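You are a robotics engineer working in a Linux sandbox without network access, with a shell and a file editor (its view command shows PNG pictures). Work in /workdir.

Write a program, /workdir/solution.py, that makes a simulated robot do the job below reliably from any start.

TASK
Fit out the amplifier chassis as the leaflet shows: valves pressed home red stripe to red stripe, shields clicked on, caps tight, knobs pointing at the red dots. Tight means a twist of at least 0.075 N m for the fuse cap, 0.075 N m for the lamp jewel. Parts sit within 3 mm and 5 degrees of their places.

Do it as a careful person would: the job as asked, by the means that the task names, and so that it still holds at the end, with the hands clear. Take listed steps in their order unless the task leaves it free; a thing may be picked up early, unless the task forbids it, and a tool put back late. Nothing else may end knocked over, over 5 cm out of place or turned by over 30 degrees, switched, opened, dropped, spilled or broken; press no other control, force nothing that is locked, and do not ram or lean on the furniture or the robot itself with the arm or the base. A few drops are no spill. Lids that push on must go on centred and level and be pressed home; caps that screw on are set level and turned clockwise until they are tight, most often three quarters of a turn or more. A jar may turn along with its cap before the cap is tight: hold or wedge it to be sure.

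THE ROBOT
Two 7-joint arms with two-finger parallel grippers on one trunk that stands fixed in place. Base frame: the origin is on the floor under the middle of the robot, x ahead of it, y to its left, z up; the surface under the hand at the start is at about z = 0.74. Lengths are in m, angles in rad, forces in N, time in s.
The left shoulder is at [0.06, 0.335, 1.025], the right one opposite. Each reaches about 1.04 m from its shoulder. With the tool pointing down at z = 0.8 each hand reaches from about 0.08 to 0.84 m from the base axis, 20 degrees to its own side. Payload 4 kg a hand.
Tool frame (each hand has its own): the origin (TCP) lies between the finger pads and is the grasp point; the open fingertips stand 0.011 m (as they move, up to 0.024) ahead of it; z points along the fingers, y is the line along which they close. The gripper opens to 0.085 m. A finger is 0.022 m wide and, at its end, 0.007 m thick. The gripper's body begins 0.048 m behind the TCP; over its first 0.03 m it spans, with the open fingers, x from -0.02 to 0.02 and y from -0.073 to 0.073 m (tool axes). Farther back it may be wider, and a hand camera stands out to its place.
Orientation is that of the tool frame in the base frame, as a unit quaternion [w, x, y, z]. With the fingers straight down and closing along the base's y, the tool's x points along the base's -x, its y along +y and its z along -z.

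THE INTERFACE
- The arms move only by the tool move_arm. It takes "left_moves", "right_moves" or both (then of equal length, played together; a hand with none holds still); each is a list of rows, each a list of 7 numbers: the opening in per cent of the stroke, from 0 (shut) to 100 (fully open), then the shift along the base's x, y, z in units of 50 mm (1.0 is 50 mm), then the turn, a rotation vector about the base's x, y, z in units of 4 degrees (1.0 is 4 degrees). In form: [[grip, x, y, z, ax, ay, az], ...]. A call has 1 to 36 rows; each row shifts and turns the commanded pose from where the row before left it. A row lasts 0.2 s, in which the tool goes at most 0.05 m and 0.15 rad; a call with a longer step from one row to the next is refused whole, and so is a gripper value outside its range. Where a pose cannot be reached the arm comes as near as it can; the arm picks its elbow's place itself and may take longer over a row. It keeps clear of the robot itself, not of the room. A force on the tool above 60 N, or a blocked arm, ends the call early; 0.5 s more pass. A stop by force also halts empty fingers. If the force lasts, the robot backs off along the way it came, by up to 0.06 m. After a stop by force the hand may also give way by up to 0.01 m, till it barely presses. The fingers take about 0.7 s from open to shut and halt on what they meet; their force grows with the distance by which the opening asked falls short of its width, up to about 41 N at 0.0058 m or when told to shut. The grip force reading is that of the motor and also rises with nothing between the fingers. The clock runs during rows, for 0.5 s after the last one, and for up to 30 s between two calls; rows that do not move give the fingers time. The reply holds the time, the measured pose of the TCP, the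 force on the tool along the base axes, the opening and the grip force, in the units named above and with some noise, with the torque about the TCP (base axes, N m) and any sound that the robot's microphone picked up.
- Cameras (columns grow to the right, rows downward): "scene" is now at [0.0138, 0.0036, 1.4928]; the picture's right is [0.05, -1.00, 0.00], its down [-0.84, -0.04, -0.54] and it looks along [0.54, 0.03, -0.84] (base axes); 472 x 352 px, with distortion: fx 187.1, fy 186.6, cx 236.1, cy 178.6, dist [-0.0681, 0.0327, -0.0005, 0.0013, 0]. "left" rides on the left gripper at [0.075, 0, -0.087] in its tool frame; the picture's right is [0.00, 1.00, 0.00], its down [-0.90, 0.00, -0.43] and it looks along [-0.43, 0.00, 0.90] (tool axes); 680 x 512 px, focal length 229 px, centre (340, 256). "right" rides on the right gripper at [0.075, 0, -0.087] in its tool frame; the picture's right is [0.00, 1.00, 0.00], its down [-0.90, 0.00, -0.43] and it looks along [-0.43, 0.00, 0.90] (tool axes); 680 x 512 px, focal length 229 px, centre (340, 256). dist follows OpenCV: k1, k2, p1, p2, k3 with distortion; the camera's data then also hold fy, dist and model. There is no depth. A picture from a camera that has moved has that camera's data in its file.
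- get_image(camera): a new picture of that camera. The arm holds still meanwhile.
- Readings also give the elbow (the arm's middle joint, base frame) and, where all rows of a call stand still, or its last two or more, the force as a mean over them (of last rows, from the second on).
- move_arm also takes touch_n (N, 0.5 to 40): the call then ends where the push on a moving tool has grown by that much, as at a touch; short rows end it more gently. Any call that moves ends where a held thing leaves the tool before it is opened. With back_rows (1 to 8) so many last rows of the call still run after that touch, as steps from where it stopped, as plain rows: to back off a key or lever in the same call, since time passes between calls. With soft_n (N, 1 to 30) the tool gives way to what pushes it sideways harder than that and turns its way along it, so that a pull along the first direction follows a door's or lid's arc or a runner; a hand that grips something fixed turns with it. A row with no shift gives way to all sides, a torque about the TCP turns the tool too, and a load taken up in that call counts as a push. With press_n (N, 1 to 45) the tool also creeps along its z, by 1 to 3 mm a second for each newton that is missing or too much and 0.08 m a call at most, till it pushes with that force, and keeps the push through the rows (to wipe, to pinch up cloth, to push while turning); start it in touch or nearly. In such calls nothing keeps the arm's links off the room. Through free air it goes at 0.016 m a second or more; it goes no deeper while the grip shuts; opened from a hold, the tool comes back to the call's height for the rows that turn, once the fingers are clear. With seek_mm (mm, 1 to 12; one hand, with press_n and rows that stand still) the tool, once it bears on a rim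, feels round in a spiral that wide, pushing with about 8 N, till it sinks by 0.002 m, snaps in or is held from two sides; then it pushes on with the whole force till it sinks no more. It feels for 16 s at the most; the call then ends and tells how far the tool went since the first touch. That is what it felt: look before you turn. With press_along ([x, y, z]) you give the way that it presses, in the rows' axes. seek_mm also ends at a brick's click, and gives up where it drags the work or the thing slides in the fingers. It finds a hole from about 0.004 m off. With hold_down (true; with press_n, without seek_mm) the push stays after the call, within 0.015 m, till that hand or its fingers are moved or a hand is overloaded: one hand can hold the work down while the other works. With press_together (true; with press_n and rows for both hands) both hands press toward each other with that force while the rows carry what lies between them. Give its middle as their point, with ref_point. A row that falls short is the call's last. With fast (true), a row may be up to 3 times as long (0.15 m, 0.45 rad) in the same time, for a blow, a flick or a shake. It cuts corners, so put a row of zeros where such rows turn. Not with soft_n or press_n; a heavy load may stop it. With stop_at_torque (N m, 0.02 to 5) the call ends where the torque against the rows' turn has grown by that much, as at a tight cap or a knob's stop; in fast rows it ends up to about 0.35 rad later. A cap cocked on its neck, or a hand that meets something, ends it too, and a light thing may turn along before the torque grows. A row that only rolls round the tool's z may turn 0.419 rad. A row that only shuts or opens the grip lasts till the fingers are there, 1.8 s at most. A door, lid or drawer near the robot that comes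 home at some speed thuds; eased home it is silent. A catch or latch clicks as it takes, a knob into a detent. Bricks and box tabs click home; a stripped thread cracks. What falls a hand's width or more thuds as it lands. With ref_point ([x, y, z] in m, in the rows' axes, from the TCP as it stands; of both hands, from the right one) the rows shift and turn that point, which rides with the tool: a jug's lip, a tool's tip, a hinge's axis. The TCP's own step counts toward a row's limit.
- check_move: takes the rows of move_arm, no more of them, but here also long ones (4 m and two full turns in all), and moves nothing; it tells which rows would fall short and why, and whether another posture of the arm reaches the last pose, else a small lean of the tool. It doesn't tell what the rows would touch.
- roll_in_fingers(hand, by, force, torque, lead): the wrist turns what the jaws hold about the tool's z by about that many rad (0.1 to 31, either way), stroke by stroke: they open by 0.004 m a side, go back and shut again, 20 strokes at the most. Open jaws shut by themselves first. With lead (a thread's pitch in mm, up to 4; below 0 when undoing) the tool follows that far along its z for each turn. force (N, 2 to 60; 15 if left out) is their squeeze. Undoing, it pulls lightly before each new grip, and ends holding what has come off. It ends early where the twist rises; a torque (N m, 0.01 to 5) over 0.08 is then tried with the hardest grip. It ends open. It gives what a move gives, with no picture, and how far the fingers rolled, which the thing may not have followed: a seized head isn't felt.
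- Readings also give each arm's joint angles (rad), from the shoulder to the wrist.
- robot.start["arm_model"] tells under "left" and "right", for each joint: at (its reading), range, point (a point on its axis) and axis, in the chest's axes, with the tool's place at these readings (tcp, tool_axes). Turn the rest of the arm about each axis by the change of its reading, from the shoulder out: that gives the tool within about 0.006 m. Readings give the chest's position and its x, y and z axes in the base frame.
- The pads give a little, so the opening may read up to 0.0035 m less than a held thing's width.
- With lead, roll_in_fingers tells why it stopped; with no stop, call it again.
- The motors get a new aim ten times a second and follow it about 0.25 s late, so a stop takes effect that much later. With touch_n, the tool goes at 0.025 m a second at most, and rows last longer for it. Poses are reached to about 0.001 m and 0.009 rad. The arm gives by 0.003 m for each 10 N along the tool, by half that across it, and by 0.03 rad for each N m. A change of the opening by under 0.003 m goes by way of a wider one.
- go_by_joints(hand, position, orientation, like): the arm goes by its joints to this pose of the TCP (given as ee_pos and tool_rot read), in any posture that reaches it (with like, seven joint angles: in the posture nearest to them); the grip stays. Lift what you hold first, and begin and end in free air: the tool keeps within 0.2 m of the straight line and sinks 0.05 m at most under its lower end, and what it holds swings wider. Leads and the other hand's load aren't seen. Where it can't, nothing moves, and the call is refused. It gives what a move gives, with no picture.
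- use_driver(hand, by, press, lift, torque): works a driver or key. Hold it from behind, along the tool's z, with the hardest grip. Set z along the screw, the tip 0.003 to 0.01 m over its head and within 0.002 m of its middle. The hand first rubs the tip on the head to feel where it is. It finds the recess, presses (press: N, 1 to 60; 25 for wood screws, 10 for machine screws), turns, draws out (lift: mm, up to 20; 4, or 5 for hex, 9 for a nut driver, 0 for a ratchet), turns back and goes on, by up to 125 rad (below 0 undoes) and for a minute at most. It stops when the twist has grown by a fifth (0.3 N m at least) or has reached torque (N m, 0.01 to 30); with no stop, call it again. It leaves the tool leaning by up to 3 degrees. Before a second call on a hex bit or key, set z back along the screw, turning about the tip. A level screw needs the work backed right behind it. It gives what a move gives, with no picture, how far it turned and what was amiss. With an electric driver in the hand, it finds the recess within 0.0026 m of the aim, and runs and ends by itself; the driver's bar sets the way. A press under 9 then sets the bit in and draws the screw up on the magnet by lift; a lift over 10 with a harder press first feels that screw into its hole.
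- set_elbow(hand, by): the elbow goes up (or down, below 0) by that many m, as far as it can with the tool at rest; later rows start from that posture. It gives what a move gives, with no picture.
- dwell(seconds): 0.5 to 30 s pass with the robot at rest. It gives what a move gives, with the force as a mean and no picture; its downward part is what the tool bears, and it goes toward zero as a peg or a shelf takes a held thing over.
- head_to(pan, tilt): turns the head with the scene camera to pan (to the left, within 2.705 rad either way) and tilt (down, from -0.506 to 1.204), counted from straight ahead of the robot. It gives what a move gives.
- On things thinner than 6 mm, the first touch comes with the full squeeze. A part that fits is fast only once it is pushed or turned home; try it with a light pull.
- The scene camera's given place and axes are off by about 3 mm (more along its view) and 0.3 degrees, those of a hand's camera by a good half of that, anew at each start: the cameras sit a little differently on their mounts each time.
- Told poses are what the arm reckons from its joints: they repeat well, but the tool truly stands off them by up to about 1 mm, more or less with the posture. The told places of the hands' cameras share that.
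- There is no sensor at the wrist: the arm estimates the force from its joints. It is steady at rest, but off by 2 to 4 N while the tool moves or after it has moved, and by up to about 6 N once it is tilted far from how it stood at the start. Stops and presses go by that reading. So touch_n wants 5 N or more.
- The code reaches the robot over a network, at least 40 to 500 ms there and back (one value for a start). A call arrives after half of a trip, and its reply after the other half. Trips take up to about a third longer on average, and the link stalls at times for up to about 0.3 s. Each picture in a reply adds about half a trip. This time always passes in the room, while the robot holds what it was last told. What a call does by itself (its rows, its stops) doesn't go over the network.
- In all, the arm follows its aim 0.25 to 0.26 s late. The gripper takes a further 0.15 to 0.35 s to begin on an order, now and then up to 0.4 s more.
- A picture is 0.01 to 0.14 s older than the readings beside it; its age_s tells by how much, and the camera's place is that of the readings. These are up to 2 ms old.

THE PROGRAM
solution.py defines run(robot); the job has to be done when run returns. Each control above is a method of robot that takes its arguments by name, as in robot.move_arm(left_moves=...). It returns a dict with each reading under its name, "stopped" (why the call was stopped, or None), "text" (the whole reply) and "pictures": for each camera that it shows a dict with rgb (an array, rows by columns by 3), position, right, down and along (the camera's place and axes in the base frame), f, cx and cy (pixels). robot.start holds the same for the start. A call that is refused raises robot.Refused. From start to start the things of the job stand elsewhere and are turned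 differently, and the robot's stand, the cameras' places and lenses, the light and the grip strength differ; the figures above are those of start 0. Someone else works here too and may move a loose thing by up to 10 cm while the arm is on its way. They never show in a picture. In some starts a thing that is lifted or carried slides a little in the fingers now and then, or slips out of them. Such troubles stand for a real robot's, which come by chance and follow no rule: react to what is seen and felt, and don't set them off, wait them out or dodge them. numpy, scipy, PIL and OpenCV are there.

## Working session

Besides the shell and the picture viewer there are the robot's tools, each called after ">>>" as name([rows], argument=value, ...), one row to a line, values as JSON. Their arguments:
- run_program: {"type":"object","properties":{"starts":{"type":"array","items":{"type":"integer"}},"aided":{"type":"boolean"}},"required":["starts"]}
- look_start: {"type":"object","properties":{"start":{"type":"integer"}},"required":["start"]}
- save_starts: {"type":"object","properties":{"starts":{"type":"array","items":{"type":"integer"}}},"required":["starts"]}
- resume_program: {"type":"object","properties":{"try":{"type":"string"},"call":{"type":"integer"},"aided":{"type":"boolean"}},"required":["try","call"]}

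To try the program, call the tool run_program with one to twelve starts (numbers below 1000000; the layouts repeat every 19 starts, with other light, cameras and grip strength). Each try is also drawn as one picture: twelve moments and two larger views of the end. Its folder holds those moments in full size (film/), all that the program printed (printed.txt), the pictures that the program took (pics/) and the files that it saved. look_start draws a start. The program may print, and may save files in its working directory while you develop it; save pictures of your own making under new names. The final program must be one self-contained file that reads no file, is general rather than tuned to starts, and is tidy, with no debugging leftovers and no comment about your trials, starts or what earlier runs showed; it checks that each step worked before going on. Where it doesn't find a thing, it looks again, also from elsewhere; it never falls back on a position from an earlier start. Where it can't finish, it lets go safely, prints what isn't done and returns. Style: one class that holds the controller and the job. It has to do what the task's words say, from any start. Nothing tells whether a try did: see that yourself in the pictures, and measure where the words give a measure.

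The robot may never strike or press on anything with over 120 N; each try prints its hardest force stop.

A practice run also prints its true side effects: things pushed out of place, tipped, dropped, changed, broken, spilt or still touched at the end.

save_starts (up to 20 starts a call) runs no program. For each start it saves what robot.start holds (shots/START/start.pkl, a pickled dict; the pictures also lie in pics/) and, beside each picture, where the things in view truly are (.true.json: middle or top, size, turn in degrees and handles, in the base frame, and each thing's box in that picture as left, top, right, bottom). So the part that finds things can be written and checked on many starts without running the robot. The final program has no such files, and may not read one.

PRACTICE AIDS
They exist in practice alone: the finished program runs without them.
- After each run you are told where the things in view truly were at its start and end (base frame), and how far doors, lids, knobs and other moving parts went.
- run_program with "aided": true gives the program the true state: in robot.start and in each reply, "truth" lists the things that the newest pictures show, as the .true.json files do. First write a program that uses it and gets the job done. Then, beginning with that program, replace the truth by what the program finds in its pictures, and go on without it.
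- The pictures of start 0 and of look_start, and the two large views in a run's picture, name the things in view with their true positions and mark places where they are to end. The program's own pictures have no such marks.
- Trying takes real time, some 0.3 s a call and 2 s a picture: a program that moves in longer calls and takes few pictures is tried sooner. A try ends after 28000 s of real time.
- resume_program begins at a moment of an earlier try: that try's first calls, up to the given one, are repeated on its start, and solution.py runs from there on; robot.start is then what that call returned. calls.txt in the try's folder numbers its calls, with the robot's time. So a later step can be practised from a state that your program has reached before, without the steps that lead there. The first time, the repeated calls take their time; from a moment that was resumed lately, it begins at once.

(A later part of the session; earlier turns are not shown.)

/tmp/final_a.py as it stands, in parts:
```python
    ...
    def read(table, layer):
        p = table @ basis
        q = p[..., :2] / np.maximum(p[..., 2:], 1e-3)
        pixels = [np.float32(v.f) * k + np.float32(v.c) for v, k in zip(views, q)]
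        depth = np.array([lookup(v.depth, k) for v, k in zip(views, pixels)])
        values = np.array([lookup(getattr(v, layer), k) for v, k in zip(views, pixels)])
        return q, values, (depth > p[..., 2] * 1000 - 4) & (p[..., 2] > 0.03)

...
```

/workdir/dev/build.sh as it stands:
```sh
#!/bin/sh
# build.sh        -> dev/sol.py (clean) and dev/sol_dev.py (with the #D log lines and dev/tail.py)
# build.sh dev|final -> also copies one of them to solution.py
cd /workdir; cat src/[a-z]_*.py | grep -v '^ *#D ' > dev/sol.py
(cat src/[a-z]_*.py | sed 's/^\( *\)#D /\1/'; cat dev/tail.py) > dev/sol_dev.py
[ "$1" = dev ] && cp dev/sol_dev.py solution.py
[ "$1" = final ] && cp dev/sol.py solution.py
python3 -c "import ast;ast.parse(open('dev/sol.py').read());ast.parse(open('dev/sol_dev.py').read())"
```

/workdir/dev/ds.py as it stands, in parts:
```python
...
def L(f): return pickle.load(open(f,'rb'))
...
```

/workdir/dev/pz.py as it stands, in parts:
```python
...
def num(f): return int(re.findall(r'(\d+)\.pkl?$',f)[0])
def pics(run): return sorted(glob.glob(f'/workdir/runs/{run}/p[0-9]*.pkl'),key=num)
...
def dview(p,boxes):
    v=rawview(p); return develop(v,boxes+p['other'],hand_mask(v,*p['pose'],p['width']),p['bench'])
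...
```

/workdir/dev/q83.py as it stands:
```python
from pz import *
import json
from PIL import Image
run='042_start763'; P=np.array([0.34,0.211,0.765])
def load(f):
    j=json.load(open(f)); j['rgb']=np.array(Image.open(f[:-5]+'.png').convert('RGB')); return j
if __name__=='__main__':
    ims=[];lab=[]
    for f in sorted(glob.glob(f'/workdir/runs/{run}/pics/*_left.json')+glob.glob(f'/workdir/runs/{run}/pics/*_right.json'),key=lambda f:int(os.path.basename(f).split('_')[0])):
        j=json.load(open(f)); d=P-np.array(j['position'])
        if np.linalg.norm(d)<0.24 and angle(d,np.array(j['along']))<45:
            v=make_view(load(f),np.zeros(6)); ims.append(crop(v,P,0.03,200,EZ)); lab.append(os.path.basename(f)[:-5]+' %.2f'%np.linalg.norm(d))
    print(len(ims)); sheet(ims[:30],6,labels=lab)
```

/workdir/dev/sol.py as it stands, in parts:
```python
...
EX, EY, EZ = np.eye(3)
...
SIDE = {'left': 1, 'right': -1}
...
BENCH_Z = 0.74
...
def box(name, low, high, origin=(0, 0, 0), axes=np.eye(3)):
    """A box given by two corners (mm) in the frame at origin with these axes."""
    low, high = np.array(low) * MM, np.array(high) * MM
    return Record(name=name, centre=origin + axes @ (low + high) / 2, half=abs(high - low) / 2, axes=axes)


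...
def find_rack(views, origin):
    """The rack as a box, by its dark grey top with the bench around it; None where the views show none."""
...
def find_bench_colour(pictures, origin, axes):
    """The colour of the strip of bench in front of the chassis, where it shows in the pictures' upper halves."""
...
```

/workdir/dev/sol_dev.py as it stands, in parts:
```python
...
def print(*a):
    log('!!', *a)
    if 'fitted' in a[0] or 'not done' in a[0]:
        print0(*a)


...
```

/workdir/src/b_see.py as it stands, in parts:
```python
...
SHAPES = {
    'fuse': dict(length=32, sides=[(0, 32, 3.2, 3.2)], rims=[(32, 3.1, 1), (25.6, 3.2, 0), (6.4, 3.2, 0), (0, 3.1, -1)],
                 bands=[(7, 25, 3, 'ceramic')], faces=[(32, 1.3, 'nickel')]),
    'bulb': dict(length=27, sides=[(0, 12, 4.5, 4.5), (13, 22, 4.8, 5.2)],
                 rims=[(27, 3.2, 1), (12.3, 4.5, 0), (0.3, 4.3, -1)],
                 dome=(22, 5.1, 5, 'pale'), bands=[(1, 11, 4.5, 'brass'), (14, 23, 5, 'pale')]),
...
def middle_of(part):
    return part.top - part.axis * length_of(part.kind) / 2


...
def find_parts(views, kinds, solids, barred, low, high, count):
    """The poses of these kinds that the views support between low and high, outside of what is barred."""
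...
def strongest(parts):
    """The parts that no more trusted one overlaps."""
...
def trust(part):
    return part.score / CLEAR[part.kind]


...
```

```bash
cd /workdir/dev; cat > q88.py <<'EOF'
"""survey recall under colour casts"""
from pz import *
from q83 import load
M=np.linalg.inv(np.array([[1/3,1,0],[1/3,-1,1],[1/3,0,-1]]))
CASTS={'none':(0,0,0),'warm':(0.15,0.22,0.12),'cool':(0.1,-0.2,-0.12)}
def tint(p,c): p=dict(p); p['rgb']=np.uint8(np.clip(p['rgb']*np.exp(np.array(c)@M),0,255)); return p
def one(a):
    run,cast=a; c=CASTS[cast]; out=[]; miss=[]; cols=[]
    S=sorted(glob.glob(f'/workdir/runs/{run}/survey_*.pk'),key=num)[:2]; d=L(S[1]); B=d['boxes']
    G=[g['plan'].part for g in map(L,sorted(glob.glob(f'/workdir/runs/{run}/grasp_*.pk'),key=num))]
    T=[p for p in d['loose'] if any(g.kind==p.kind and np.linalg.norm(g.top-p.top)<0.005 for g in G)] if G else [Record(kind='fuse',top=np.array([0.34,0.211,0.776]),axis=EZ,score=1.45)]
    for k,hand in enumerate(SIDE):
        cal=[tint(load(f),c) for f in sorted(glob.glob(f'/workdir/runs/{run}/pics/*_{hand}.json'))[1:7]]
        bc=find_bench_colour(cal,d['origin'],d['axes']); cols.append(np.round(bc,2).tolist())
        V=[dview(tint(L(f),c)|{'bench':bc},B) for f in [f for f in pics(run) if num(f)<=num(S[k])][-14:]]
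        side=SIDE[hand]; low=d['origin'][:2]+[-0.22,min(-side*0.01,side*0.4)]; high=low+[0.51,0.41]
        rear=[box('rear',(x,r,-100),(400,l,400),d['origin'],d['axes']) for x,l,r in((60,150,-150),(135,208,-212))]
        if k==0:
            r=find_rack(V,d['origin']); r0=[b for b in B if b.name=='rack'][0]
            if r is None or np.linalg.norm(r.centre-r0.centre)>0.004: miss.append('RACK')
        F=strongest([p for p in find_parts(V,list(SHAPES),B,rear,[*low,BENCH_Z+0.003],[*high,BENCH_Z+0.105],8) if trust(p)>0.55])
        for t in T:
            if (t.top[1]>d['origin'][1])==(k==0):
                m=[p for p in F if p.kind==t.kind and np.linalg.norm(middle_of(p)-middle_of(t))<0.005]
                if m: out.append(trust(m[0])-trust(t))
                else: miss.append((t.kind,round(float(trust(t)),2)))
    return run,cast,cols,len(out),np.round(np.percentile(out or [9],[0,50]),2),miss
if __name__=='__main__':
    from multiprocessing import Pool
    runs=sys.argv[1:]
    for r in Pool(2).imap(one,[(r,c) for r in runs for c in CASTS if not(r=='043_start763' and c!='none')]): print(*r,flush=True)
EOF
export OMP_NUM_THREADS=1 OPENBLAS_NUM_THREADS=1; time timeout 570 python3 q88.py 043_start763 036_start618 041_start697 041_start692 039_start683 041_start686 039_start679 033_start507 041_start691
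```

```text
043_start763 none [[4.920000076293945, 0.38999998569488525, 0.5], [4.760000228881836, 0.18000000715255737, 0.4000000059604645]] 1 [-0.06 -0.06] []
036_start618 none [[5.059999942779541, 0.20000000298023224, 0.4000000059604645], [4.940000057220459, 0.15000000596046448, 0.3499999940395355]] 15 [-0.01 -0.  ] []
036_start618 warm [[5.170000076293945, 0.3400000035762787, 0.5099999904632568], [5.079999923706055, 0.36000001430511475, 0.4699999988079071]] 15 [-0.21 -0.02] []
036_start618 cool [[5.150000095367432, 0.009999999776482582, 0.28999999165534973], [5.03000020980835, -0.03999999910593033, 0.23999999463558197]] 15 [-0.06 -0.01] []
041_start697 none [[4.96999979019165, 0.20000000298023224, 0.38999998569488525], [5.050000190734863, 0.20000000298023224, 0.38999998569488525]] 16 [-0.01 -0.  ] []
041_start697 warm [[5.110000133514404, 0.4099999964237213, 0.5099999904632568], [5.170000076293945, 0.3499999940395355, 0.5099999904632568]] 15 [-0.18 -0.02] [('knob', 0.99)]
041_start697 cool [[5.059999942779541, 0.009999999776482582, 0.2800000011920929], [5.139999866485596, 0.0, 0.2800000011920929]] 16 [-0.03 -0.01] []
041_start692 none [[4.920000076293945, 0.18000000715255737, 0.3700000047683716], [4.869999885559082, 0.2199999988079071, 0.38999998569488525]] 17 [-0.04 -0.  ] []
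041_start692 warm [[5.059999942779541, 0.4000000059604645, 0.47999998927116394], [5.010000228881836, 0.4399999976158142, 0.5099999904632568]] 17 [-0.18 -0.01] []
041_start692 cool [[5.010000228881836, -0.009999999776482582, 0.25999999046325684], [4.960000038146973, 0.029999999329447746, 0.2800000011920929]] 17 [-0.04 -0.  ] []
039_start683 none [[5.039999961853027, 0.17000000178813934, 0.3799999952316284], [5.090000152587891, 0.23000000417232513, 0.4099999964237213]] 17 [-0.06 -0.01] []
039_start683 warm [[5.170000076293945, 0.3499999940395355, 0.49000000953674316], [5.190000057220459, 0.3199999928474426, 0.5299999713897705]] 17 [-0.22 -0.07] []
039_start683 cool [[5.130000114440918, -0.019999999552965164, 0.27000001072883606], [5.179999828338623, 0.03999999910593033, 0.30000001192092896]] 17 [-0.07 -0.01] []
041_start686 none [[4.849999904632568, 0.1899999976158142, 0.4099999964237213], [4.829999923706055, 0.20000000298023224, 0.4300000071525574]] 17 [-0.  0.] []
041_start686 warm [[4.989999771118164, 0.4099999964237213, 0.5199999809265137], [4.960000038146973, 0.4099999964237213, 0.5400000214576721]] 17 [-0.15  0.  ] []
041_start686 cool [[4.940000057220459, 0.0, 0.30000001192092896], [4.920000076293945, 0.009999999776482582, 0.3199999928474426]] 17 [-0.02 -0.  ] []
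039_start679 none [[4.889999866485596, 0.20999999344348907, 0.4000000059604645], [5.0, 0.20000000298023224, 0.38999998569488525]] 17 [-0.01 -0.  ] []
039_start679 warm [[5.03000020980835, 0.41999998688697815, 0.5199999809265137], [5.130000114440918, 0.4000000059604645, 0.5099999904632568]] 17 [-0.11 -0.01] []
039_start679 cool [[4.980000019073486, 0.019999999552965164, 0.28999999165534973], [5.090000152587891, 0.009999999776482582, 0.2800000011920929]] 17 [-0.03 -0.01] []
033_start507 none [[4.920000076293945, 0.17000000178813934, 0.3799999952316284], [4.110000133514404, 0.1899999976158142, 0.4099999964237213]] 15 [-0.01 -0.  ] []
033_start507 warm [[5.059999942779541, 0.38999998569488525, 0.5], [4.239999771118164, 0.38999998569488525, 0.5299999713897705]] 15 [-0.02 -0.  ] []
033_start507 cool [[5.010000228881836, -0.019999999552965164, 0.27000001072883606], [4.190000057220459, 0.009999999776482582, 0.3199999928474426]] 15 [-0.06 -0.01] []
041_start691 none [[4.920000076293945, 0.1599999964237213, 0.3700000047683716], [4.920000076293945, 0.20999999344348907, 0.38999998569488525]] 17 [-0.01 -0.  ] []
041_start691 warm [[5.059999942779541, 0.3799999952316284, 0.49000000953674316], [5.059999942779541, 0.41999998688697815, 0.5099999904632568]] 17 [-0.14 -0.01] []
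041_start691 cool [[5.010000228881836, -0.029999999329447746, 0.25999999046325684], [5.010000228881836, 0.019999999552965164, 0.2800000011920929]] 17 [-0.03 -0.  ] []
real	3m58.911s
user	7m34.399s
sys	0m1.961s
```

```bash
cd /workdir; sh dev/build.sh final; cp solution.py /tmp/final_b.py; rm -rf src_042; cp -r src src_044; python3 -c "import ast;ast.parse(open('solution.py').read())"; grep -cE '#D|keep\(|pickle' solution.py; diff /tmp/final_a.py solution.py | grep -c '^[<>]'
```

```text
0
40
```

>>> run_program(starts=[763,769,770,771,772,773,774,775,776])

```text
start 763: the program ran to its end; ended at 1621 s after 889 calls; force stops 0; side effects: none; picture: runs/045_start763/film.png
truly, at the start (base frame, m): fuse middle [0.34, 0.211, 0.76], turned -90.0 degrees; pilot bulb middle [0.328, 0.259, 0.745], turned -160.0 degrees; fuse cap middle [0.31, -0.181, 0.749], turned 154.0 degrees; lamp jewel middle [0.33, -0.026, 0.751], turned -141.0 degrees; small valve middle [0.456, 0.158, 0.782], turned -125.0 degrees; small valve middle [0.371, 0.246, 0.769], turned 110.0 degrees; small valve middle [0.398, 0.159, 0.782], turned -70.0 degrees; valve shield middle [0.513, -0.284, 0.773], turned -101.0 degrees; valve shield middle [0.572, -0.357, 0.773], turned -77.0 degrees; valve shield middle [0.559, -0.278, 0.773], turned -176.0 degrees; power valve middle [0.631, 0.235, 0.781], turned -94.0 degrees; power valve middle [0.514, 0.158, 0.787], turned -145.0 degrees; rectifier valve middle [0.426, 0.278, 0.758], turned 110.0 degrees; amplifier knob middle [0.418, -0.269, 0.748], turned -66.0 degrees; amplifier knob middle [0.467, -0.309, 0.748], turned 96.0 degrees; amplifier knob middle [0.368, -0.245, 0.748], turned -13.0 degrees
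truly, at the end (base frame, m): fuse cap middle [0.407, -0.172, 0.823], turned 178.0 degrees; lamp jewel middle [0.407, -0.122, 0.818], turned -38.0 degrees; valve shield middle [0.465, 0.03, 0.83], turned 19.0 degrees; valve shield middle [0.465, -0.015, 0.83], turned -157.0 degrees; valve shield middle [0.465, 0.075, 0.83], turned 14.0 degrees; power valve middle [0.466, -0.068, 0.838], turned -91.0 degrees; power valve middle [0.465, -0.118, 0.838], turned -89.0 degrees; rectifier valve middle [0.466, -0.172, 0.845], turned -91.0 degrees; amplifier knob middle [0.407, 0.022, 0.807], turned -91.0 degrees; amplifier knob middle [0.407, -0.07, 0.807], turned -91.0 degrees; amplifier knob middle [0.407, 0.068, 0.807], turned -90.0 degrees; amplifier knob middle [0.407, -0.024, 0.807], turned -91.0 degrees; tuning button middle [0.327, -0.618, 0.744], turned -75.0 degrees; machine head middle [0.373, -0.678, 0.746], turned -82.0 degrees; tuning button middle [0.326, -0.556, 0.744], turned -90.0 degrees; machine head middle [0.373, -0.749, 0.746], turned -100.0 degrees
all parts are fitted

start 769: the program ran to its end; ended at 1820 s after 1198 calls; force stops 0; side effects: none; picture: runs/045_start769/film.png
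truly, at the start (base frame, m): fuse middle [0.388, 0.293, 0.76], turned -97.0 degrees; pilot bulb middle [0.329, 0.013, 0.753], turned -54.0 degrees; fuse cap middle [0.337, -0.081, 0.749], turned 1.0 degrees; lamp jewel middle [0.369, -0.312, 0.751], turned -39.0 degrees; small valve middle [0.498, 0.227, 0.782], turned -132.0 degrees; small valve middle [0.447, 0.286, 0.782], turned -37.0 degrees; small valve middle [0.435, 0.2, 0.769], turned -18.0 degrees; valve shield middle [0.61, -0.212, 0.773], turned -90.0 degrees; valve shield middle [0.769, -0.286, 0.773], turned -120.0 degrees; valve shield middle [0.558, -0.225, 0.773], turned -93.0 degrees; power valve middle [0.694, 0.276, 0.781], turned -116.0 degrees; power valve middle [0.556, 0.22, 0.787], turned -152.0 degrees; rectifier valve middle [0.504, 0.279, 0.794], turned -72.0 degrees; amplifier knob middle [0.384, -0.098, 0.748], turned -56.0 degrees; amplifier knob middle [0.495, -0.308, 0.748], turned 7.0 degrees; amplifier knob middle [0.33, -0.151, 0.748], turned -19.0 degrees
truly, at the end (base frame, m): fuse cap middle [0.457, -0.122, 0.823], turned -130.0 degrees; lamp jewel middle [0.457, -0.072, 0.818], turned -14.0 degrees; small valve middle [0.515, 0.125, 0.83], turned -90.0 degrees; valve shield middle [0.515, 0.08, 0.83], turned 0.0 degrees; valve shield middle [0.515, 0.125, 0.83], turned 59.0 degrees; valve shield middle [0.515, 0.035, 0.83], turned 38.0 degrees; power valve middle [0.515, -0.068, 0.838], turned -91.0 degrees; power valve middle [0.515, -0.018, 0.838], turned -91.0 degrees; rectifier valve middle [0.515, -0.122, 0.845], turned -91.0 degrees; amplifier knob middle [0.457, 0.118, 0.807], turned -90.0 degrees; amplifier knob middle [0.457, -0.02, 0.807], turned -91.0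 degrees; amplifier knob middle [0.457, 0.072, 0.807], turned -91.0 degrees; amplifier knob middle [0.457, 0.026, 0.807], turned -90.0 degrees; tuning button middle [0.377, -0.568, 0.744], turned -75.0 degrees; machine head middle [0.423, -0.628, 0.746], turned -82.0 degrees; machine head middle [0.423, -0.699, 0.746], turned -100.0 degrees
fuse: the fuse is not plain to see
fuse: the fuse is not there
fuse: the fuse is not plain to see
fuse: the fuse is not plain to see
fuse: the fuse is not there
fuse: the fuse is not there
fuse: the fuse is not there
fuse: the fuse is not plain to see
fuse: the fuse is not plain to see
knob: the knob is not there
all parts are fitted

start 770: the program ran to its end; ended at 1918 s after 989 calls; force stops 0; side effects: none; picture: runs/045_start770/film.png
truly, at the start (base frame, m): fuse middle [0.425, 0.266, 0.76], turned -90.0 degrees; pilot bulb middle [0.37, -0.126, 0.753], turned -5.0 degrees; fuse cap middle [0.405, -0.141, 0.749], turned 2.0 degrees; lamp jewel middle [0.344, 0.092, 0.751], turned 53.0 degrees; small valve middle [0.542, 0.214, 0.782], turned -125.0 degrees; small valve middle [0.45, 0.313, 0.769], turned 72.0 degrees; small valve middle [0.411, 0.136, 0.75], turned -4.0 degrees; valve shield middle [0.66, -0.237, 0.773], turned -91.0 degrees; valve shield middle [0.707, -0.26, 0.773], turned -81.0 degrees; valve shield middle [0.583, -0.222, 0.773], turned -103.0 degrees; power valve middle [0.606, 0.324, 0.781], turned 153.0 degrees; power valve middle [0.6, 0.214, 0.787], turned -145.0 degrees; rectifier valve middle [0.542, 0.266, 0.794], turned -65.0 degrees; amplifier knob middle [0.473, -0.23, 0.748], turned -121.0 degrees; amplifier knob middle [0.522, -0.306, 0.748], turned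 138.0 degrees; amplifier knob middle [0.426, -0.25, 0.748], turned -118.0 degrees
truly, at the end (base frame, m): fuse cap middle [0.457, -0.122, 0.823], turned 71.0 degrees; lamp jewel middle [0.457, -0.072, 0.818], turned -55.0 degrees; valve shield middle [0.515, 0.08, 0.83], turned 70.0 degrees; valve shield middle [0.515, 0.125, 0.83], turned 89.0 degrees; valve shield middle [0.515, 0.035, 0.83], turned -40.0 degrees; power valve middle [0.515, -0.068, 0.838], turned -90.0 degrees; power valve middle [0.515, -0.018, 0.838], turned -89.0 degrees; rectifier valve middle [0.516, -0.122, 0.845], turned -91.0 degrees; amplifier knob middle [0.457, -0.02, 0.807], turned -91.0 degrees; amplifier knob middle [0.457, 0.026, 0.807], turned -91.0 degrees; amplifier knob middle [0.457, 0.118, 0.807], turned -90.0 degrees; amplifier knob middle [0.457, 0.072, 0.807], turned -90.0 degrees; tuning button middle [0.377, -0.568, 0.744], turned -75.0 degrees; machine head middle [0.423, -0.628, 0.746], turned -82.0 degrees; machine head middle [0.423, -0.699, 0.746], turned -100.0 degrees; tuning button middle [0.376, -0.506, 0.744], turned -90.0 degrees
rectifier: the rectifier did not go in
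knob: the knob is not there
all parts are fitted

start 771: the program ran to its end; ended at 1779 s after 895 calls; force stops 0; side effects: none; picture: runs/045_start771/film.png
truly, at the start (base frame, m): fuse middle [0.326, 0.238, 0.76], turned -94.0 degrees; pilot bulb middle [0.614, 0.24, 0.753], turned 65.0 degrees; fuse cap middle [0.285, -0.188, 0.749], turned -68.0 degrees; lamp jewel middle [0.317, -0.265, 0.751], turned -30.0 degrees; small valve middle [0.439, 0.178, 0.782], turned -129.0 degrees; small valve middle [0.41, 0.31, 0.757], turned -110.0 degrees; small valve middle [0.381, 0.182, 0.782], turned -74.0 degrees; valve shield middle [0.558, -0.251, 0.773], turned -91.0 degrees; valve shield middle [0.501, -0.33, 0.773], turned 94.0 degrees; valve shield middle [0.507, -0.278, 0.773], turned 4.0 degrees; power valve middle [0.662, 0.234, 0.781], turned 40.0 degrees; power valve middle [0.497, 0.173, 0.787], turned -149.0 degrees; rectifier valve middle [0.443, 0.229, 0.794], turned -69.0 degrees; amplifier knob middle [0.342, -0.195, 0.748], turned -22.0 degrees; amplifier knob middle [0.342, -0.335, 0.748], turned -105.0 degrees; amplifier knob middle [0.376, -0.262, 0.748], turned 20.0 degrees
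truly, at the end (base frame, m): fuse cap middle [0.407, -0.172, 0.823], turned -53.0 degrees; lamp jewel middle [0.407, -0.122, 0.818], turned -49.0 degrees; valve shield middle [0.465, 0.075, 0.83], turned 109.0 degrees; valve shield middle [0.465, -0.015, 0.83], turned -16.0 degrees; valve shield middle [0.465, 0.03, 0.83], turned -76.0 degrees; power valve middle [0.465, -0.069, 0.838], turned -93.0 degrees; power valve middle [0.465, -0.118, 0.838], turned -90.0 degrees; rectifier valve middle [0.465, -0.172, 0.845], turned -90.0 degrees; amplifier knob middle [0.407, 0.068, 0.807], turned -90.0 degrees; amplifier knob middle [0.407, -0.024, 0.807], turned -90.0 degrees; amplifier knob middle [0.407, 0.022, 0.807], turned -90.0 degrees; amplifier knob middle [0.407, -0.07, 0.807], turned -89.0 degrees; tuning button middle [0.327, -0.618, 0.744], turned -75.0 degrees; machine head middle [0.373, -0.678, 0.746], turned -82.0 degrees; tuning button middle [0.326, -0.556, 0.744], turned -90.0 degrees; machine head middle [0.373, -0.749, 0.746], turned -100.0 degrees
all parts are fitted

start 772: the program ran to its end; ended at 1415 s after 844 calls; force stops 0; side effects: none; picture: runs/045_start772/film.png
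truly, at the start (base frame, m): fuse middle [0.375, 0.166, 0.76], turned -90.0 degrees; pilot bulb middle [0.341, -0.052, 0.753], turned -163.0 degrees; fuse cap middle [0.288, -0.18, 0.749], turned 111.0 degrees; lamp jewel middle [0.474, -0.365, 0.751], turned 151.0 degrees; small valve middle [0.499, 0.072, 0.776], turned 99.0 degrees; small valve middle [0.434, 0.166, 0.782], turned -30.0 degrees; small valve middle [0.399, 0.072, 0.776], turned 42.0 degrees; valve shield middle [0.553, -0.321, 0.773], turned -93.0 degrees; valve shield middle [0.682, -0.366, 0.773], turned -88.0 degrees; valve shield middle [0.507, -0.302, 0.773], turned -96.0 degrees; power valve middle [0.654, 0.185, 0.781], turned -106.0 degrees; power valve middle [0.55, 0.114, 0.787], turned -145.0 degrees; rectifier valve middle [0.492, 0.166, 0.794], turned -65.0 degrees; amplifier knob middle [0.328, -0.295, 0.748], turned -60.0 degrees; amplifier knob middle [0.336, -0.366, 0.748], turned 57.0 degrees; amplifier knob middle [0.332, -0.191, 0.748], turned 140.0 degrees
truly, at the end (base frame, m): fuse cap middle [0.407, -0.222, 0.823], turned 33.0 degrees; lamp jewel middle [0.407, -0.172, 0.818], turned -6.0 degrees; valve shield middle [0.465, -0.065, 0.83], turned 86.0 degrees; valve shield middle [0.465, 0.025, 0.83], turned -178.0 degrees; valve shield middle [0.465, -0.02, 0.83], turned 55.0 degrees; power valve middle [0.465, -0.118, 0.838], turned -90.0 degrees; power valve middle [0.465, -0.168, 0.838], turned -90.0 degrees; rectifier valve middle [0.466, -0.222, 0.845], turned -90.0 degrees; amplifier knob middle [0.407, 0.018, 0.807], turned -91.0 degrees; amplifier knob middle [0.407, -0.074, 0.807], turned -89.0 degrees; amplifier knob middle [0.407, -0.028, 0.807],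 turned -91.0 degrees; amplifier knob middle [0.407, -0.12, 0.807], turned -90.0 degrees; tuning button middle [0.326, -0.606, 0.744], turned -90.0 degrees; tuning button middle [0.327, -0.668, 0.744], turned -75.0 degrees; tuning button middle [0.327, -0.545, 0.744], turned -102.0 degrees; machine head middle [0.373, -0.728, 0.746], turned -82.0 degrees
all parts are fitted

start 773: the program ran to its end; ended at 1803 s after 1098 calls; force stops 0; side effects: none; picture: runs/045_start773/film.png
truly, at the start (base frame, m): pilot bulb middle [0.509, 0.311, 0.745], turned 100.0 degrees; fuse cap middle [0.395, -0.149, 0.749], turned -39.0 degrees; lamp jewel middle [0.373, -0.079, 0.751], turned 160.0 degrees; small valve middle [0.497, 0.213, 0.782], turned -124.0 degrees; small valve middle [0.504, 0.339, 0.75], turned -125.0 degrees; small valve middle [0.439, 0.212, 0.782], turned -69.0 degrees; valve shield middle [0.639, -0.246, 0.773], turned -86.0 degrees; valve shield middle [0.572, -0.259, 0.773], turned -43.0 degrees; valve shield middle [0.553, -0.195, 0.773], turned 88.0 degrees; power valve middle [0.685, 0.27, 0.781], turned 99.0 degrees; power valve middle [0.555, 0.215, 0.787], turned -144.0 degrees; rectifier valve middle [0.496, 0.265, 0.794], turned -64.0 degrees; amplifier knob middle [0.399, -0.204, 0.748], turned -99.0 degrees; amplifier knob middle [0.411, -0.253, 0.748], turned -139.0 degrees; amplifier knob middle [0.485, -0.22, 0.748], turned -46.0 degrees; amplifier knob middle [0.352, -0.227, 0.748], turned -163.0 degrees
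truly, at the end (base frame, m): fuse cap middle [0.457, -0.122, 0.823], turned 42.0 degrees; lamp jewel middle [0.457, -0.072, 0.818], turned -120.0 degrees; valve shield middle [0.515, 0.125, 0.83], turned 27.0 degrees; valve shield middle [0.515, 0.08, 0.83], turned 67.0 degrees; valve shield middle [0.515, 0.035, 0.83], turned 29.0 degrees; power valve middle [0.516, -0.019, 0.838], turned -90.0 degrees; power valve middle [0.515, -0.068, 0.838], turned -92.0 degrees; rectifier valve middle [0.515, -0.122, 0.845], turned -90.0 degrees; amplifier knob middle [0.457, 0.072, 0.807], turned -90.0 degrees; amplifier knob middle [0.457, 0.026, 0.807], turned -91.0 degrees; amplifier knob middle [0.457, -0.02, 0.807], turned -91.0 degrees; amplifier knob middle [0.457, 0.118, 0.807], turned -90.0 degrees; tuning button middle [0.377, -0.568, 0.744], turned -75.0 degrees; machine head middle [0.423, -0.628, 0.746], turned -82.0 degrees; machine head middle [0.423, -0.699, 0.746], turned -100.0 degrees; tuning button middle [0.376, -0.506, 0.744], turned -90.0 degrees
shield: the shield slipped out
power valve: the power valve did not go in
knob: the fingers missed the knob
all parts are fitted

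start 774: the program ran to its end; ended at 1440 s after 886 calls; force stops 0; side effects: none; picture: runs/045_start774/film.png
truly, at the start (base frame, m): fuse middle [0.425, 0.366, 0.76], turned -90.0 degrees; pilot bulb middle [0.38, 0.144, 0.753], turned -18.0 degrees; fuse cap middle [0.375, -0.184, 0.749], turned 169.0 degrees; lamp jewel middle [0.575, -0.165, 0.751], turned 116.0 degrees; small valve middle [0.542, 0.314, 0.782], turned -125.0 degrees; small valve middle [0.487, 0.407, 0.769], turned -13.0 degrees; small valve middle [0.484, 0.314, 0.782], turned -70.0 degrees; valve shield middle [0.706, -0.166, 0.773], turned 174.0 degrees; valve shield middle [0.63, -0.182, 0.773], turned 113.0 degrees; valve shield middle [0.614, -0.09, 0.773], turned -105.0 degrees; power valve middle [0.717, 0.366, 0.781], turned -44.0 degrees; power valve middle [0.644, 0.356, 0.781], turned 100.0 degrees; rectifier valve middle [0.541, 0.429, 0.773], turned -144.0 degrees; amplifier knob middle [0.487, -0.083, 0.748], turned -163.0 degrees; amplifier knob middle [0.517, -0.157, 0.748], turned 156.0 degrees; amplifier knob middle [0.394, -0.048, 0.748], turned -169.0 degrees
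truly, at the end (base frame, m): fuse cap middle [0.457, -0.022, 0.823], turned -109.0 degrees; lamp jewel middle [0.457, 0.028, 0.818], turned 118.0 degrees; valve shield middle [0.515, 0.18, 0.83], turned 104.0 degrees; valve shield middle [0.515, 0.135, 0.83], turned -147.0 degrees; valve shield middle [0.515, 0.225, 0.83], turned 166.0 degrees; power valve middle [0.516, 0.082, 0.838], turned -90.0 degrees; power valve middle [0.515, 0.032, 0.838], turned -92.0 degrees; rectifier valve middle [0.515, -0.022, 0.845], turned -92.0 degrees; amplifier knob middle [0.457, 0.08, 0.807], turned -90.0 degrees; amplifier knob middle [0.457, 0.172, 0.807], turned -89.0 degrees; amplifier knob middle [0.457, 0.126, 0.807], turned -89.0 degrees; amplifier knob middle [0.457, 0.218, 0.807], turned -89.0 degrees; black power lead middle [0.365, 0.583, 0.743]; machine head middle [0.423, -0.599, 0.746], turned -100.0 degrees; blue patch lead middle [0.45, 0.589, 0.743]; machine head middle [0.423, -0.528, 0.746], turned -82.0 degrees
power valve: the power valve did not go in
knob: the knob is not there
all parts are fitted

start 775: the program ran to its end; ended at 1425 s after 871 calls; force stops 0; side effects: none; picture: runs/045_start775/film.png
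truly, at the start (base frame, m): fuse middle [0.358, 0.266, 0.76], turned -91.0 degrees; pilot bulb middle [0.338, 0.315, 0.753], turned -45.0 degrees; fuse cap middle [0.294, -0.08, 0.749], turned -167.0 degrees; lamp jewel middle [0.278, -0.235, 0.751], turned -51.0 degrees; small valve middle [0.475, 0.213, 0.782], turned -126.0 degrees; small valve middle [0.409, 0.301, 0.769], turned -68.0 degrees; small valve middle [0.417, 0.213, 0.782], turned -71.0 degrees; valve shield middle [0.509, -0.26, 0.773], turned -108.0 degrees; valve shield middle [0.611, -0.258, 0.773], turned 46.0 degrees; valve shield middle [0.513, -0.202, 0.773], turned -76.0 degrees; power valve middle [0.68, 0.305, 0.781], turned -2.0 degrees; power valve middle [0.533, 0.212, 0.787], turned -146.0 degrees; rectifier valve middle [0.475, 0.265, 0.794], turned -66.0 degrees; amplifier knob middle [0.456, -0.221, 0.748], turned -73.0 degrees; amplifier knob middle [0.41, -0.186, 0.748], turned -166.0 degrees; amplifier knob middle [0.286, -0.138, 0.748], turned 152.0 degrees
truly, at the end (base frame, m): fuse cap middle [0.407, -0.122, 0.823], turned -166.0 degrees; lamp jewel middle [0.407, -0.072, 0.818], turned 32.0 degrees; valve shield middle [0.465, 0.035, 0.83], turned 92.0 degrees; valve shield middle [0.465, 0.08, 0.83], turned 114.0 degrees; valve shield middle [0.465, 0.125, 0.83], turned -136.0 degrees; power valve middle [0.465, -0.018, 0.838], turned -91.0 degrees; power valve middle [0.466, -0.068, 0.838], turned -90.0 degrees; rectifier valve middle [0.465, -0.122, 0.845], turned -90.0 degrees; amplifier knob middle [0.407, 0.072, 0.807], turned -90.0 degrees; amplifier knob middle [0.407, -0.02, 0.807], turned -90.0 degrees; amplifier knob middle [0.407, 0.118, 0.807], turned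 -89.0 degrees; amplifier knob middle [0.407, 0.026, 0.807], turned -89.0 degrees; machine head middle [0.373, -0.628, 0.746], turned -82.0 degrees; tuning button middle [0.327, -0.568, 0.744], turned -75.0 degrees; machine head middle [0.373, -0.699, 0.746], turned -100.0 degrees; tuning button middle [0.326, -0.506, 0.744], turned -90.0 degrees
power valve: the power valve did not go in
all parts are fitted

start 776: the program ran to its end; ended at 1481 s after 828 calls; force stops 0; side effects: none; picture: runs/045_start776/film.png
truly, at the start (base frame, m): fuse middle [0.394, 0.363, 0.76], turned -90.0 degrees; pilot bulb middle [0.323, 0.316, 0.753], turned 125.0 degrees; fuse cap middle [0.383, 0.049, 0.749], turned 53.0 degrees; lamp jewel middle [0.335, -0.246, 0.751], turned -91.0 degrees; small valve middle [0.511, 0.312, 0.782], turned -125.0 degrees; small valve middle [0.453, 0.363, 0.782], turned -30.0 degrees; small valve middle [0.453, 0.311, 0.782], turned -70.0 degrees; valve shield middle [0.62, -0.093, 0.773], turned -91.0 degrees; valve shield middle [0.606, -0.15, 0.773], turned 21.0 degrees; valve shield middle [0.54, -0.091, 0.773], turned -85.0 degrees; power valve middle [0.639, 0.354, 0.781], turned -125.0 degrees; power valve middle [0.569, 0.312, 0.787], turned -145.0 degrees; rectifier valve middle [0.49, 0.464, 0.757], turned -13.0 degrees; amplifier knob middle [0.557, -0.166, 0.748], turned 114.0 degrees; amplifier knob middle [0.384, -0.199, 0.748], turned -55.0 degrees; amplifier knob middle [0.348, -0.064, 0.748], turned -141.0 degrees
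truly, at the end (base frame, m): fuse cap middle [0.457, -0.022, 0.823], turned -7.0 degrees; lamp jewel middle [0.457, 0.028, 0.818], turned 7.0 degrees; valve shield middle [0.515, 0.18, 0.83], turned -140.0 degrees; valve shield middle [0.515, 0.135, 0.83], turned 161.0 degrees; valve shield middle [0.515, 0.225, 0.83], turned -26.0 degrees; power valve middle [0.515, 0.032, 0.838], turned -89.0 degrees; power valve middle [0.516, 0.082, 0.838], turned -90.0 degrees; rectifier valve middle [0.516, -0.022, 0.845], turned -90.0 degrees; amplifier knob middle [0.457, 0.08, 0.807], turned -89.0 degrees; amplifier knob middle [0.457, 0.218, 0.807], turned -89.0 degrees; amplifier knob middle [0.457, 0.172, 0.807], turned -91.0 degrees; amplifier knob middle [0.457, 0.126, 0.807], turned -91.0 degrees; black power lead middle [0.365, 0.583, 0.743]; machine head middle [0.423, -0.599, 0.746], turned -100.0 degrees; blue patch lead middle [0.45, 0.59, 0.743]; machine head middle [0.423, -0.528, 0.746], turned -82.0 degrees
all parts are fitted
```

```bash
cd /workdir; cmp solution.py /tmp/final_b.py && echo same; ls runs | tail -12; cat runs/045_start769/printed.txt | head -80
```

```text
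same
042_start767
042_start768
043_start763
045_start763
045_start769
045_start770
045_start771
045_start772
045_start773
045_start774
045_start775
045_start776
fuse: the fuse is not plain to see
fuse: the fuse is not there
fuse: the fuse is not plain to see
fuse: the fuse is not plain to see
fuse: the fuse is not there
fuse: the fuse is not there
fuse: the fuse is not there
fuse: the fuse is not plain to see
fuse: the fuse is not plain to see
knob: the knob is not there
all parts are fitted
```

```bash
cd /workdir; ls runs/045_start769/pics | wc -l; cat dev/q83.py; grep -n "not plain to see\|is not there" -n solution.py; wc -l solution.py; grep -n "def " solution.py
```

```text
652
from pz import *
import json
from PIL import Image
run='042_start763'; P=np.array([0.34,0.211,0.765])
def load(f):
    j=json.load(open(f)); j['rgb']=np.array(Image.open(f[:-5]+'.png').convert('RGB')); return j
if __name__=='__main__':
    ims=[];lab=[]
    for f in sorted(glob.glob(f'/workdir/runs/{run}/pics/*_left.json')+glob.glob(f'/workdir/runs/{run}/pics/*_right.json'),key=lambda f:int(os.path.basename(f).split('_')[0])):
        j=json.load(open(f)); d=P-np.array(j['position'])
        if np.linalg.norm(d)<0.24 and angle(d,np.array(j['along']))<45:
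            v=make_view(load(f),np.zeros(6)); ims.append(crop(v,P,0.03,200,EZ)); lab.append(os.path.basename(f)[:-5]+' %.2f'%np.linalg.norm(d))
    print(len(ims)); sheet(ims[:30],6,labels=lab)
1710:            raise Mishap(f'the {part.kind} is not there')
1717:            raise Mishap(f'the {part.kind} is not plain to see')
2251 solution.py
25:def unit(v):
29:def turn(axis, degrees):
33:def swing(a, b):
38:def angle(a, b):
42:def wrap(degrees):
46:def bearing(v):
50:def across(axis):
56:def ramp(value, zero, one):
60:def box(name, low, high, origin=(0, 0, 0), axes=np.eye(3)):
66:def corners(b):
70:def placed(thing, pos, axes):
81:def box_gap(b, points):
86:def plane_grid(centre, axes, rows, columns, step):
93:def reach_of_tips(width):
98:def hand_boxes(width):
122:def make_view(picture, mount=np.zeros(6)):
131:def project(view, points):
143:def lookup(image, pixels):
148:def blur(image, sigma):
152:def set_depth(view, boxes):
179:def hand_mask(view, tcp, axes, width):
188:def log_colour(rgb):
194:def develop(view, boxes, hidden, bench_colour):
216:def channels(colour):
222:def likeness(colour, ranges):
233:def shape(length, sides=(), rims=(), bore=None, dome=None, bands=(), faces=()):
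279:    def table(rows, first):
366:def rate(views, kind, tops, axes, coarse=False):
380:    def read(table, layer):
405:def length_of(kind):
409:def radius_of(kind):
413:def is_long(kind):
417:def is_squat(kind):
421:def middle_of(part):
425:def lowest(kind, tops, axes):
433:def balls(kind, tops, axes):
441:def merit(views, kind, tops, axes, solids, coarse=False):
456:def polish(views, kind, middle, axis, solids, freedom, steps=(3, 1.5, 0.8, 0.4, 0.2)):
482:def find_lean(views, site):
491:def appeal(views, part):
498:def settle(views, part, solids):
529:def refit(views, part, solids, hinges, most):
541:def best_views(views, point, count):
548:def shares(views, materials, low, high, step):
567:def cue_points(views, cues, taken, low, high, count):
589:def find_parts(views, kinds, solids, barred, low, high, count):
624:def strongest(parts):
633:def trust(part):
637:def overlap(a, b):
642:def read_mark(view, part, line, radial, offsets):
653:def spot_mark(views, part):
670:def trace_line(view, part, line, mark):
680:def trace_mark(view, part, mark):
695:def refine_mark(sights, mark):
703:def find_mark(views, part):
712:def match_stripes(views, site, mark):
735:def furniture(origin, axes, leaflet, rack):
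759:def layer(height):
764:def find_rack(views, origin):
784:def find_bench_colour(pictures, origin, axes):
793:def bench_seen(views, points):
803:def find_leaflet_edge(views, origin, axes, side):
814:def spot_chassis(view):
828:def best_match(picture, pattern, mask):
839:def find_landmark(view, kind, point, axes, search):
846:    def disc(cx, cy, radius):
849:    def bar(x0, x1, half):
867:def sight_landmarks(view, origin, axes, search):
879:def calibrate(pictures, origin, yaw):
891:    def errors(x):
911:def stance(pos, axes, near=0):
918:def poses_of(stances):
924:def pose_of(one):
929:def drawn_back(one, distance=STANDOFF):
933:def between(a, b, step, degrees):
939:def posture(hand, pos, axes):
952:def leeway(hand, pos, axes):
957:def nearer_hand(point):
961:def fill(boxes):
972:def hand_balls(width):
976:def load_balls(held):
982:def gap_to(thing, points):
993:def bounds(thing):
1001:def clearance(hand, spheres, pos, axes, things):
1017:def tightness(gap):
1022:def strain(slack):
1027:def windings(hand, start, goal):
1035:def effort(way):
1039:def ways_between(start, goal, lane):
1051:def plan_route(hand, spheres, start, goal, things, haze, lane):
1059:    def price(way):
1071:    def cheapest(ways):
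1079:    def side_step(end):
1092:def travel_times(hand, start, stances):
1098:def short_tour(hand, start, stances):
1106:def plan_views(hand, targets, anchors, leans, heights, floor, start, things, count, valve=None):
1170:def open_width(grip):
1175:def grips(kind):
1200:def pinches(kind):
1208:def is_pinch(grip):
1212:def tool_poses(held, top, axis):
1222:def in_fingers(part, pos, axes):
1230:def is_lying(part):
1234:def grip_poses(grip, part, rolling):
1242:def fingertips(pos, axes, width):
1249:def shifts_to_room(part, things, front):
1251:    def gaps(points):
1254:    def room(points):
1268:def glancing(part, pos, axes, shift):
1276:def rests_at(spot, grip, way):
1289:def ways_on(grip):
1330:def count_at(places, part):
1337:    def __init__(self, robot):
1354:    def pose(self, hand):
1358:    def width(self, hand):
1361:    def error(self, hand, goal):
1366:    def is_at(self, hand, goal, distance, degrees):
1369:    def rows(self, hand, stances):
1375:    def take_in(self, hand, reply, free):
1384:    def play(self, hand, stances, **options):
1399:    def check_loads(self, suspect):
1412:    def slide(self, hand, goal, step=0.02, **options):
1417:    def arrive(self, hand, goal):
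1427:    def set_opening(self, hand, width):
1432:    def press(self, hand, force, **options):
1439:    def scenery(self, but=None):
1444:    def other_hand(self, hand):
1449:    def things(self, hand):
1453:    def haze(self):
1462:    def travel(self, hand, goal):
1483:    def is_wound(self, hand, most):
1488:    def park(self, hand):
1502:    def straighten(self, hand):
1508:    def make_room(self, hand):
1515:    def picture(self, camera):
1518:    def snap(self, hand):
1524:    def tour(self, hand, stances, take, enough=None):
1539:    def look_at(self, hand, part, count, leans=LEANS):
1551:    def look_over(self, hand, low, high, count):
1553:        def grid(step):
1567:    def on_chassis(self, points):
1571:    def is_astray(self, part):
1575:    def remember(self, views, low, high, count):
1608:    def notice_fallen_in(self, views):
1618:    def barred(self):
1624:    def may_be_loose(self, part):
1628:    def furnish(self):
1631:    def find_chassis(self):
1645:    def calibrate_hand(self, hand):
1665:    def lay_out(self, origin, axes):
1675:    def survey(self, hand):
1696:    def search(self, place):
1701:    def doubts_about(self, part):
1704:    def inspect(self, hand, part):
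1723:    def open_sites(self, kind):
1726:    def pose_costs(self, hand, width, pos, axes, things, cost=0, bound=np.inf, most=None):
1744:    def clutter_at(self, points):
1749:    def free_spots(self, but):
1757:    def plan_insertions(self, hand, grip, marks, things, bound):
1770:    def plan_sequels(self, hand, grip, marks, things, spots, bound=np.inf, tried=(), blind=False):
1795:    def plan_grip(self, hands, parts, in_the_way=(), bound=np.inf, blind=False, tried=(), holds=grips):
1822:    def plan_push(self, part):
1852:    def push_out(self, hand, first, last):
1864:    def clear_round(self, part):
1878:    def grasp(self, plan, views, solids):
1911:    def let_go(self, hand, grip):
1916:    def pick_up(self, kind):
1940:    def wants_push(self, part, plan):
1948:    def note_miss(self, part):
1952:    def take(self, plan, views):
1957:    def bring_on(self, hand):
1980:    def set_down(self, hand, goal):
1993:    def offers(self, giver, tilts):
2006:    def plan_meeting(self, giver):
2019:    def gauge_load(self, hand, leans):
2032:    def pass_on(self, giver):
2044:    def study_load(self, hand, view):
2053:    def seat_stance(self, hand, site, axes):
2061:    def insert(self, hand, site, axes):
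2079:    def drive_home(self, hand, site, seat):
2081:        def height():
2095:    def set_upright(self, hand, site, seat):
2100:    def roll(self, hand, site, by, **options):
2107:    def screw_down(self, hand, site):
2115:    def finish(self, hand, site):
2124:    def check(self, site, views):
2147:    def correct(self, site):
2177:    def holder(self):
2180:    def fit_all(self, kind):
2205:    def do_job(self):
2215:    def put_down(self, hand):
2223:    def lower_and_release(self, hand):
2227:    def stand_clear(self):
2239:    def run(self):
2250:def run(robot):
```

```bash
cd /workdir; cut -c1-170 runs/045_start769/calls.txt | head -120
```

```text
1 0.8 s check_move
2 4.1 s move_arm
3 4.2 s check_move
4 6.5 s move_arm
5 6.6 s get_image
6 6.7 s check_move
7 8.1 s move_arm
8 8.2 s get_image
9 8.3 s check_move
10 9.9 s move_arm
11 10.0 s get_image
12 10.1 s check_move
13 12.5 s move_arm
14 12.7 s get_image
15 12.8 s check_move
16 19.6 s move_arm
17 19.7 s get_image
18 20.0 s check_move
19 23.4 s move_arm
20 23.7 s get_image
21 24.3 s check_move
22 26.9 s move_arm
23 27.0 s get_image
24 27.3 s check_move
25 29.9 s move_arm
26 30.0 s get_image
27 30.2 s check_move
28 36.2 s move_arm
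29 36.3 s get_image
30 37.2 s check_move
31 38.8 s move_arm
32 39.0 s get_image
33 39.2 s check_move
34 40.6 s move_arm
35 40.7 s get_image
36 40.9 s check_move
37 42.1 s move_arm
38 42.2 s get_image
39 42.5 s check_move
40 43.7 s move_arm
41 43.8 s get_image
42 44.1 s check_move
43 49.5 s move_arm
44 49.6 s get_image
45 49.8 s check_move
46 51.0 s move_arm
47 51.1 s get_image
48 51.3 s check_move
49 52.9 s move_arm
50 53.0 s get_image
51 53.3 s check_move
52 56.5 s move_arm
53 56.6 s get_image
54 56.8 s check_move
55 58.8 s move_arm
56 58.9 s get_image
57 59.1 s check_move
58 63.5 s move_arm
59 63.6 s get_image
60 63.9 s check_move
61 66.1 s move_arm
62 66.2 s get_image
63 74.2 s check_move
64 79.4 s move_arm
65 79.5 s check_move
66 83.3 s move_arm
67 83.4 s get_image
68 83.6 s check_move
69 84.9 s move_arm
70 85.0 s get_image
71 85.2 s check_move
72 86.8 s move_arm
73 86.9 s get_image
74 87.0 s check_move
75 89.4 s move_arm
76 89.5 s get_image
77 89.7 s check_move
78 96.5 s move_arm
79 96.6 s get_image
80 96.7 s check_move
81 100.1 s move_arm
82 100.2 s get_image
83 100.7 s check_move
84 103.5 s move_arm
85 103.6 s get_image
86 103.8 s check_move
87 106.4 s move_arm
88 106.5 s get_image
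89 106.8 s check_move
90 112.8 s move_arm
91 112.9 s get_image
92 113.5 s check_move
93 114.5 s move_arm
94 114.6 s get_image
95 114.8 s check_move
96 116.4 s move_arm
97 116.5 s get_image
98 116.7 s check_move
99 117.7 s move_arm
100 117.8 s get_image
101 118.0 s check_move
102 119.2 s move_arm
103 119.3 s get_image
104 119.5 s check_move
105 123.7 s move_arm
106 123.8 s get_image
107 124.0 s check_move
108 126.8 s move_arm
109 126.9 s get_image
110 127.2 s check_move
111 128.4 s move_arm
112 128.5 s get_image
113 128.8 s check_move
114 130.0 s move_arm
115 130.1 s get_image
116 130.3 s check_move
117 133.5 s move_arm
118 133.6 s get_image
119 133.9 s check_move
120 141.3 s move_arm
```

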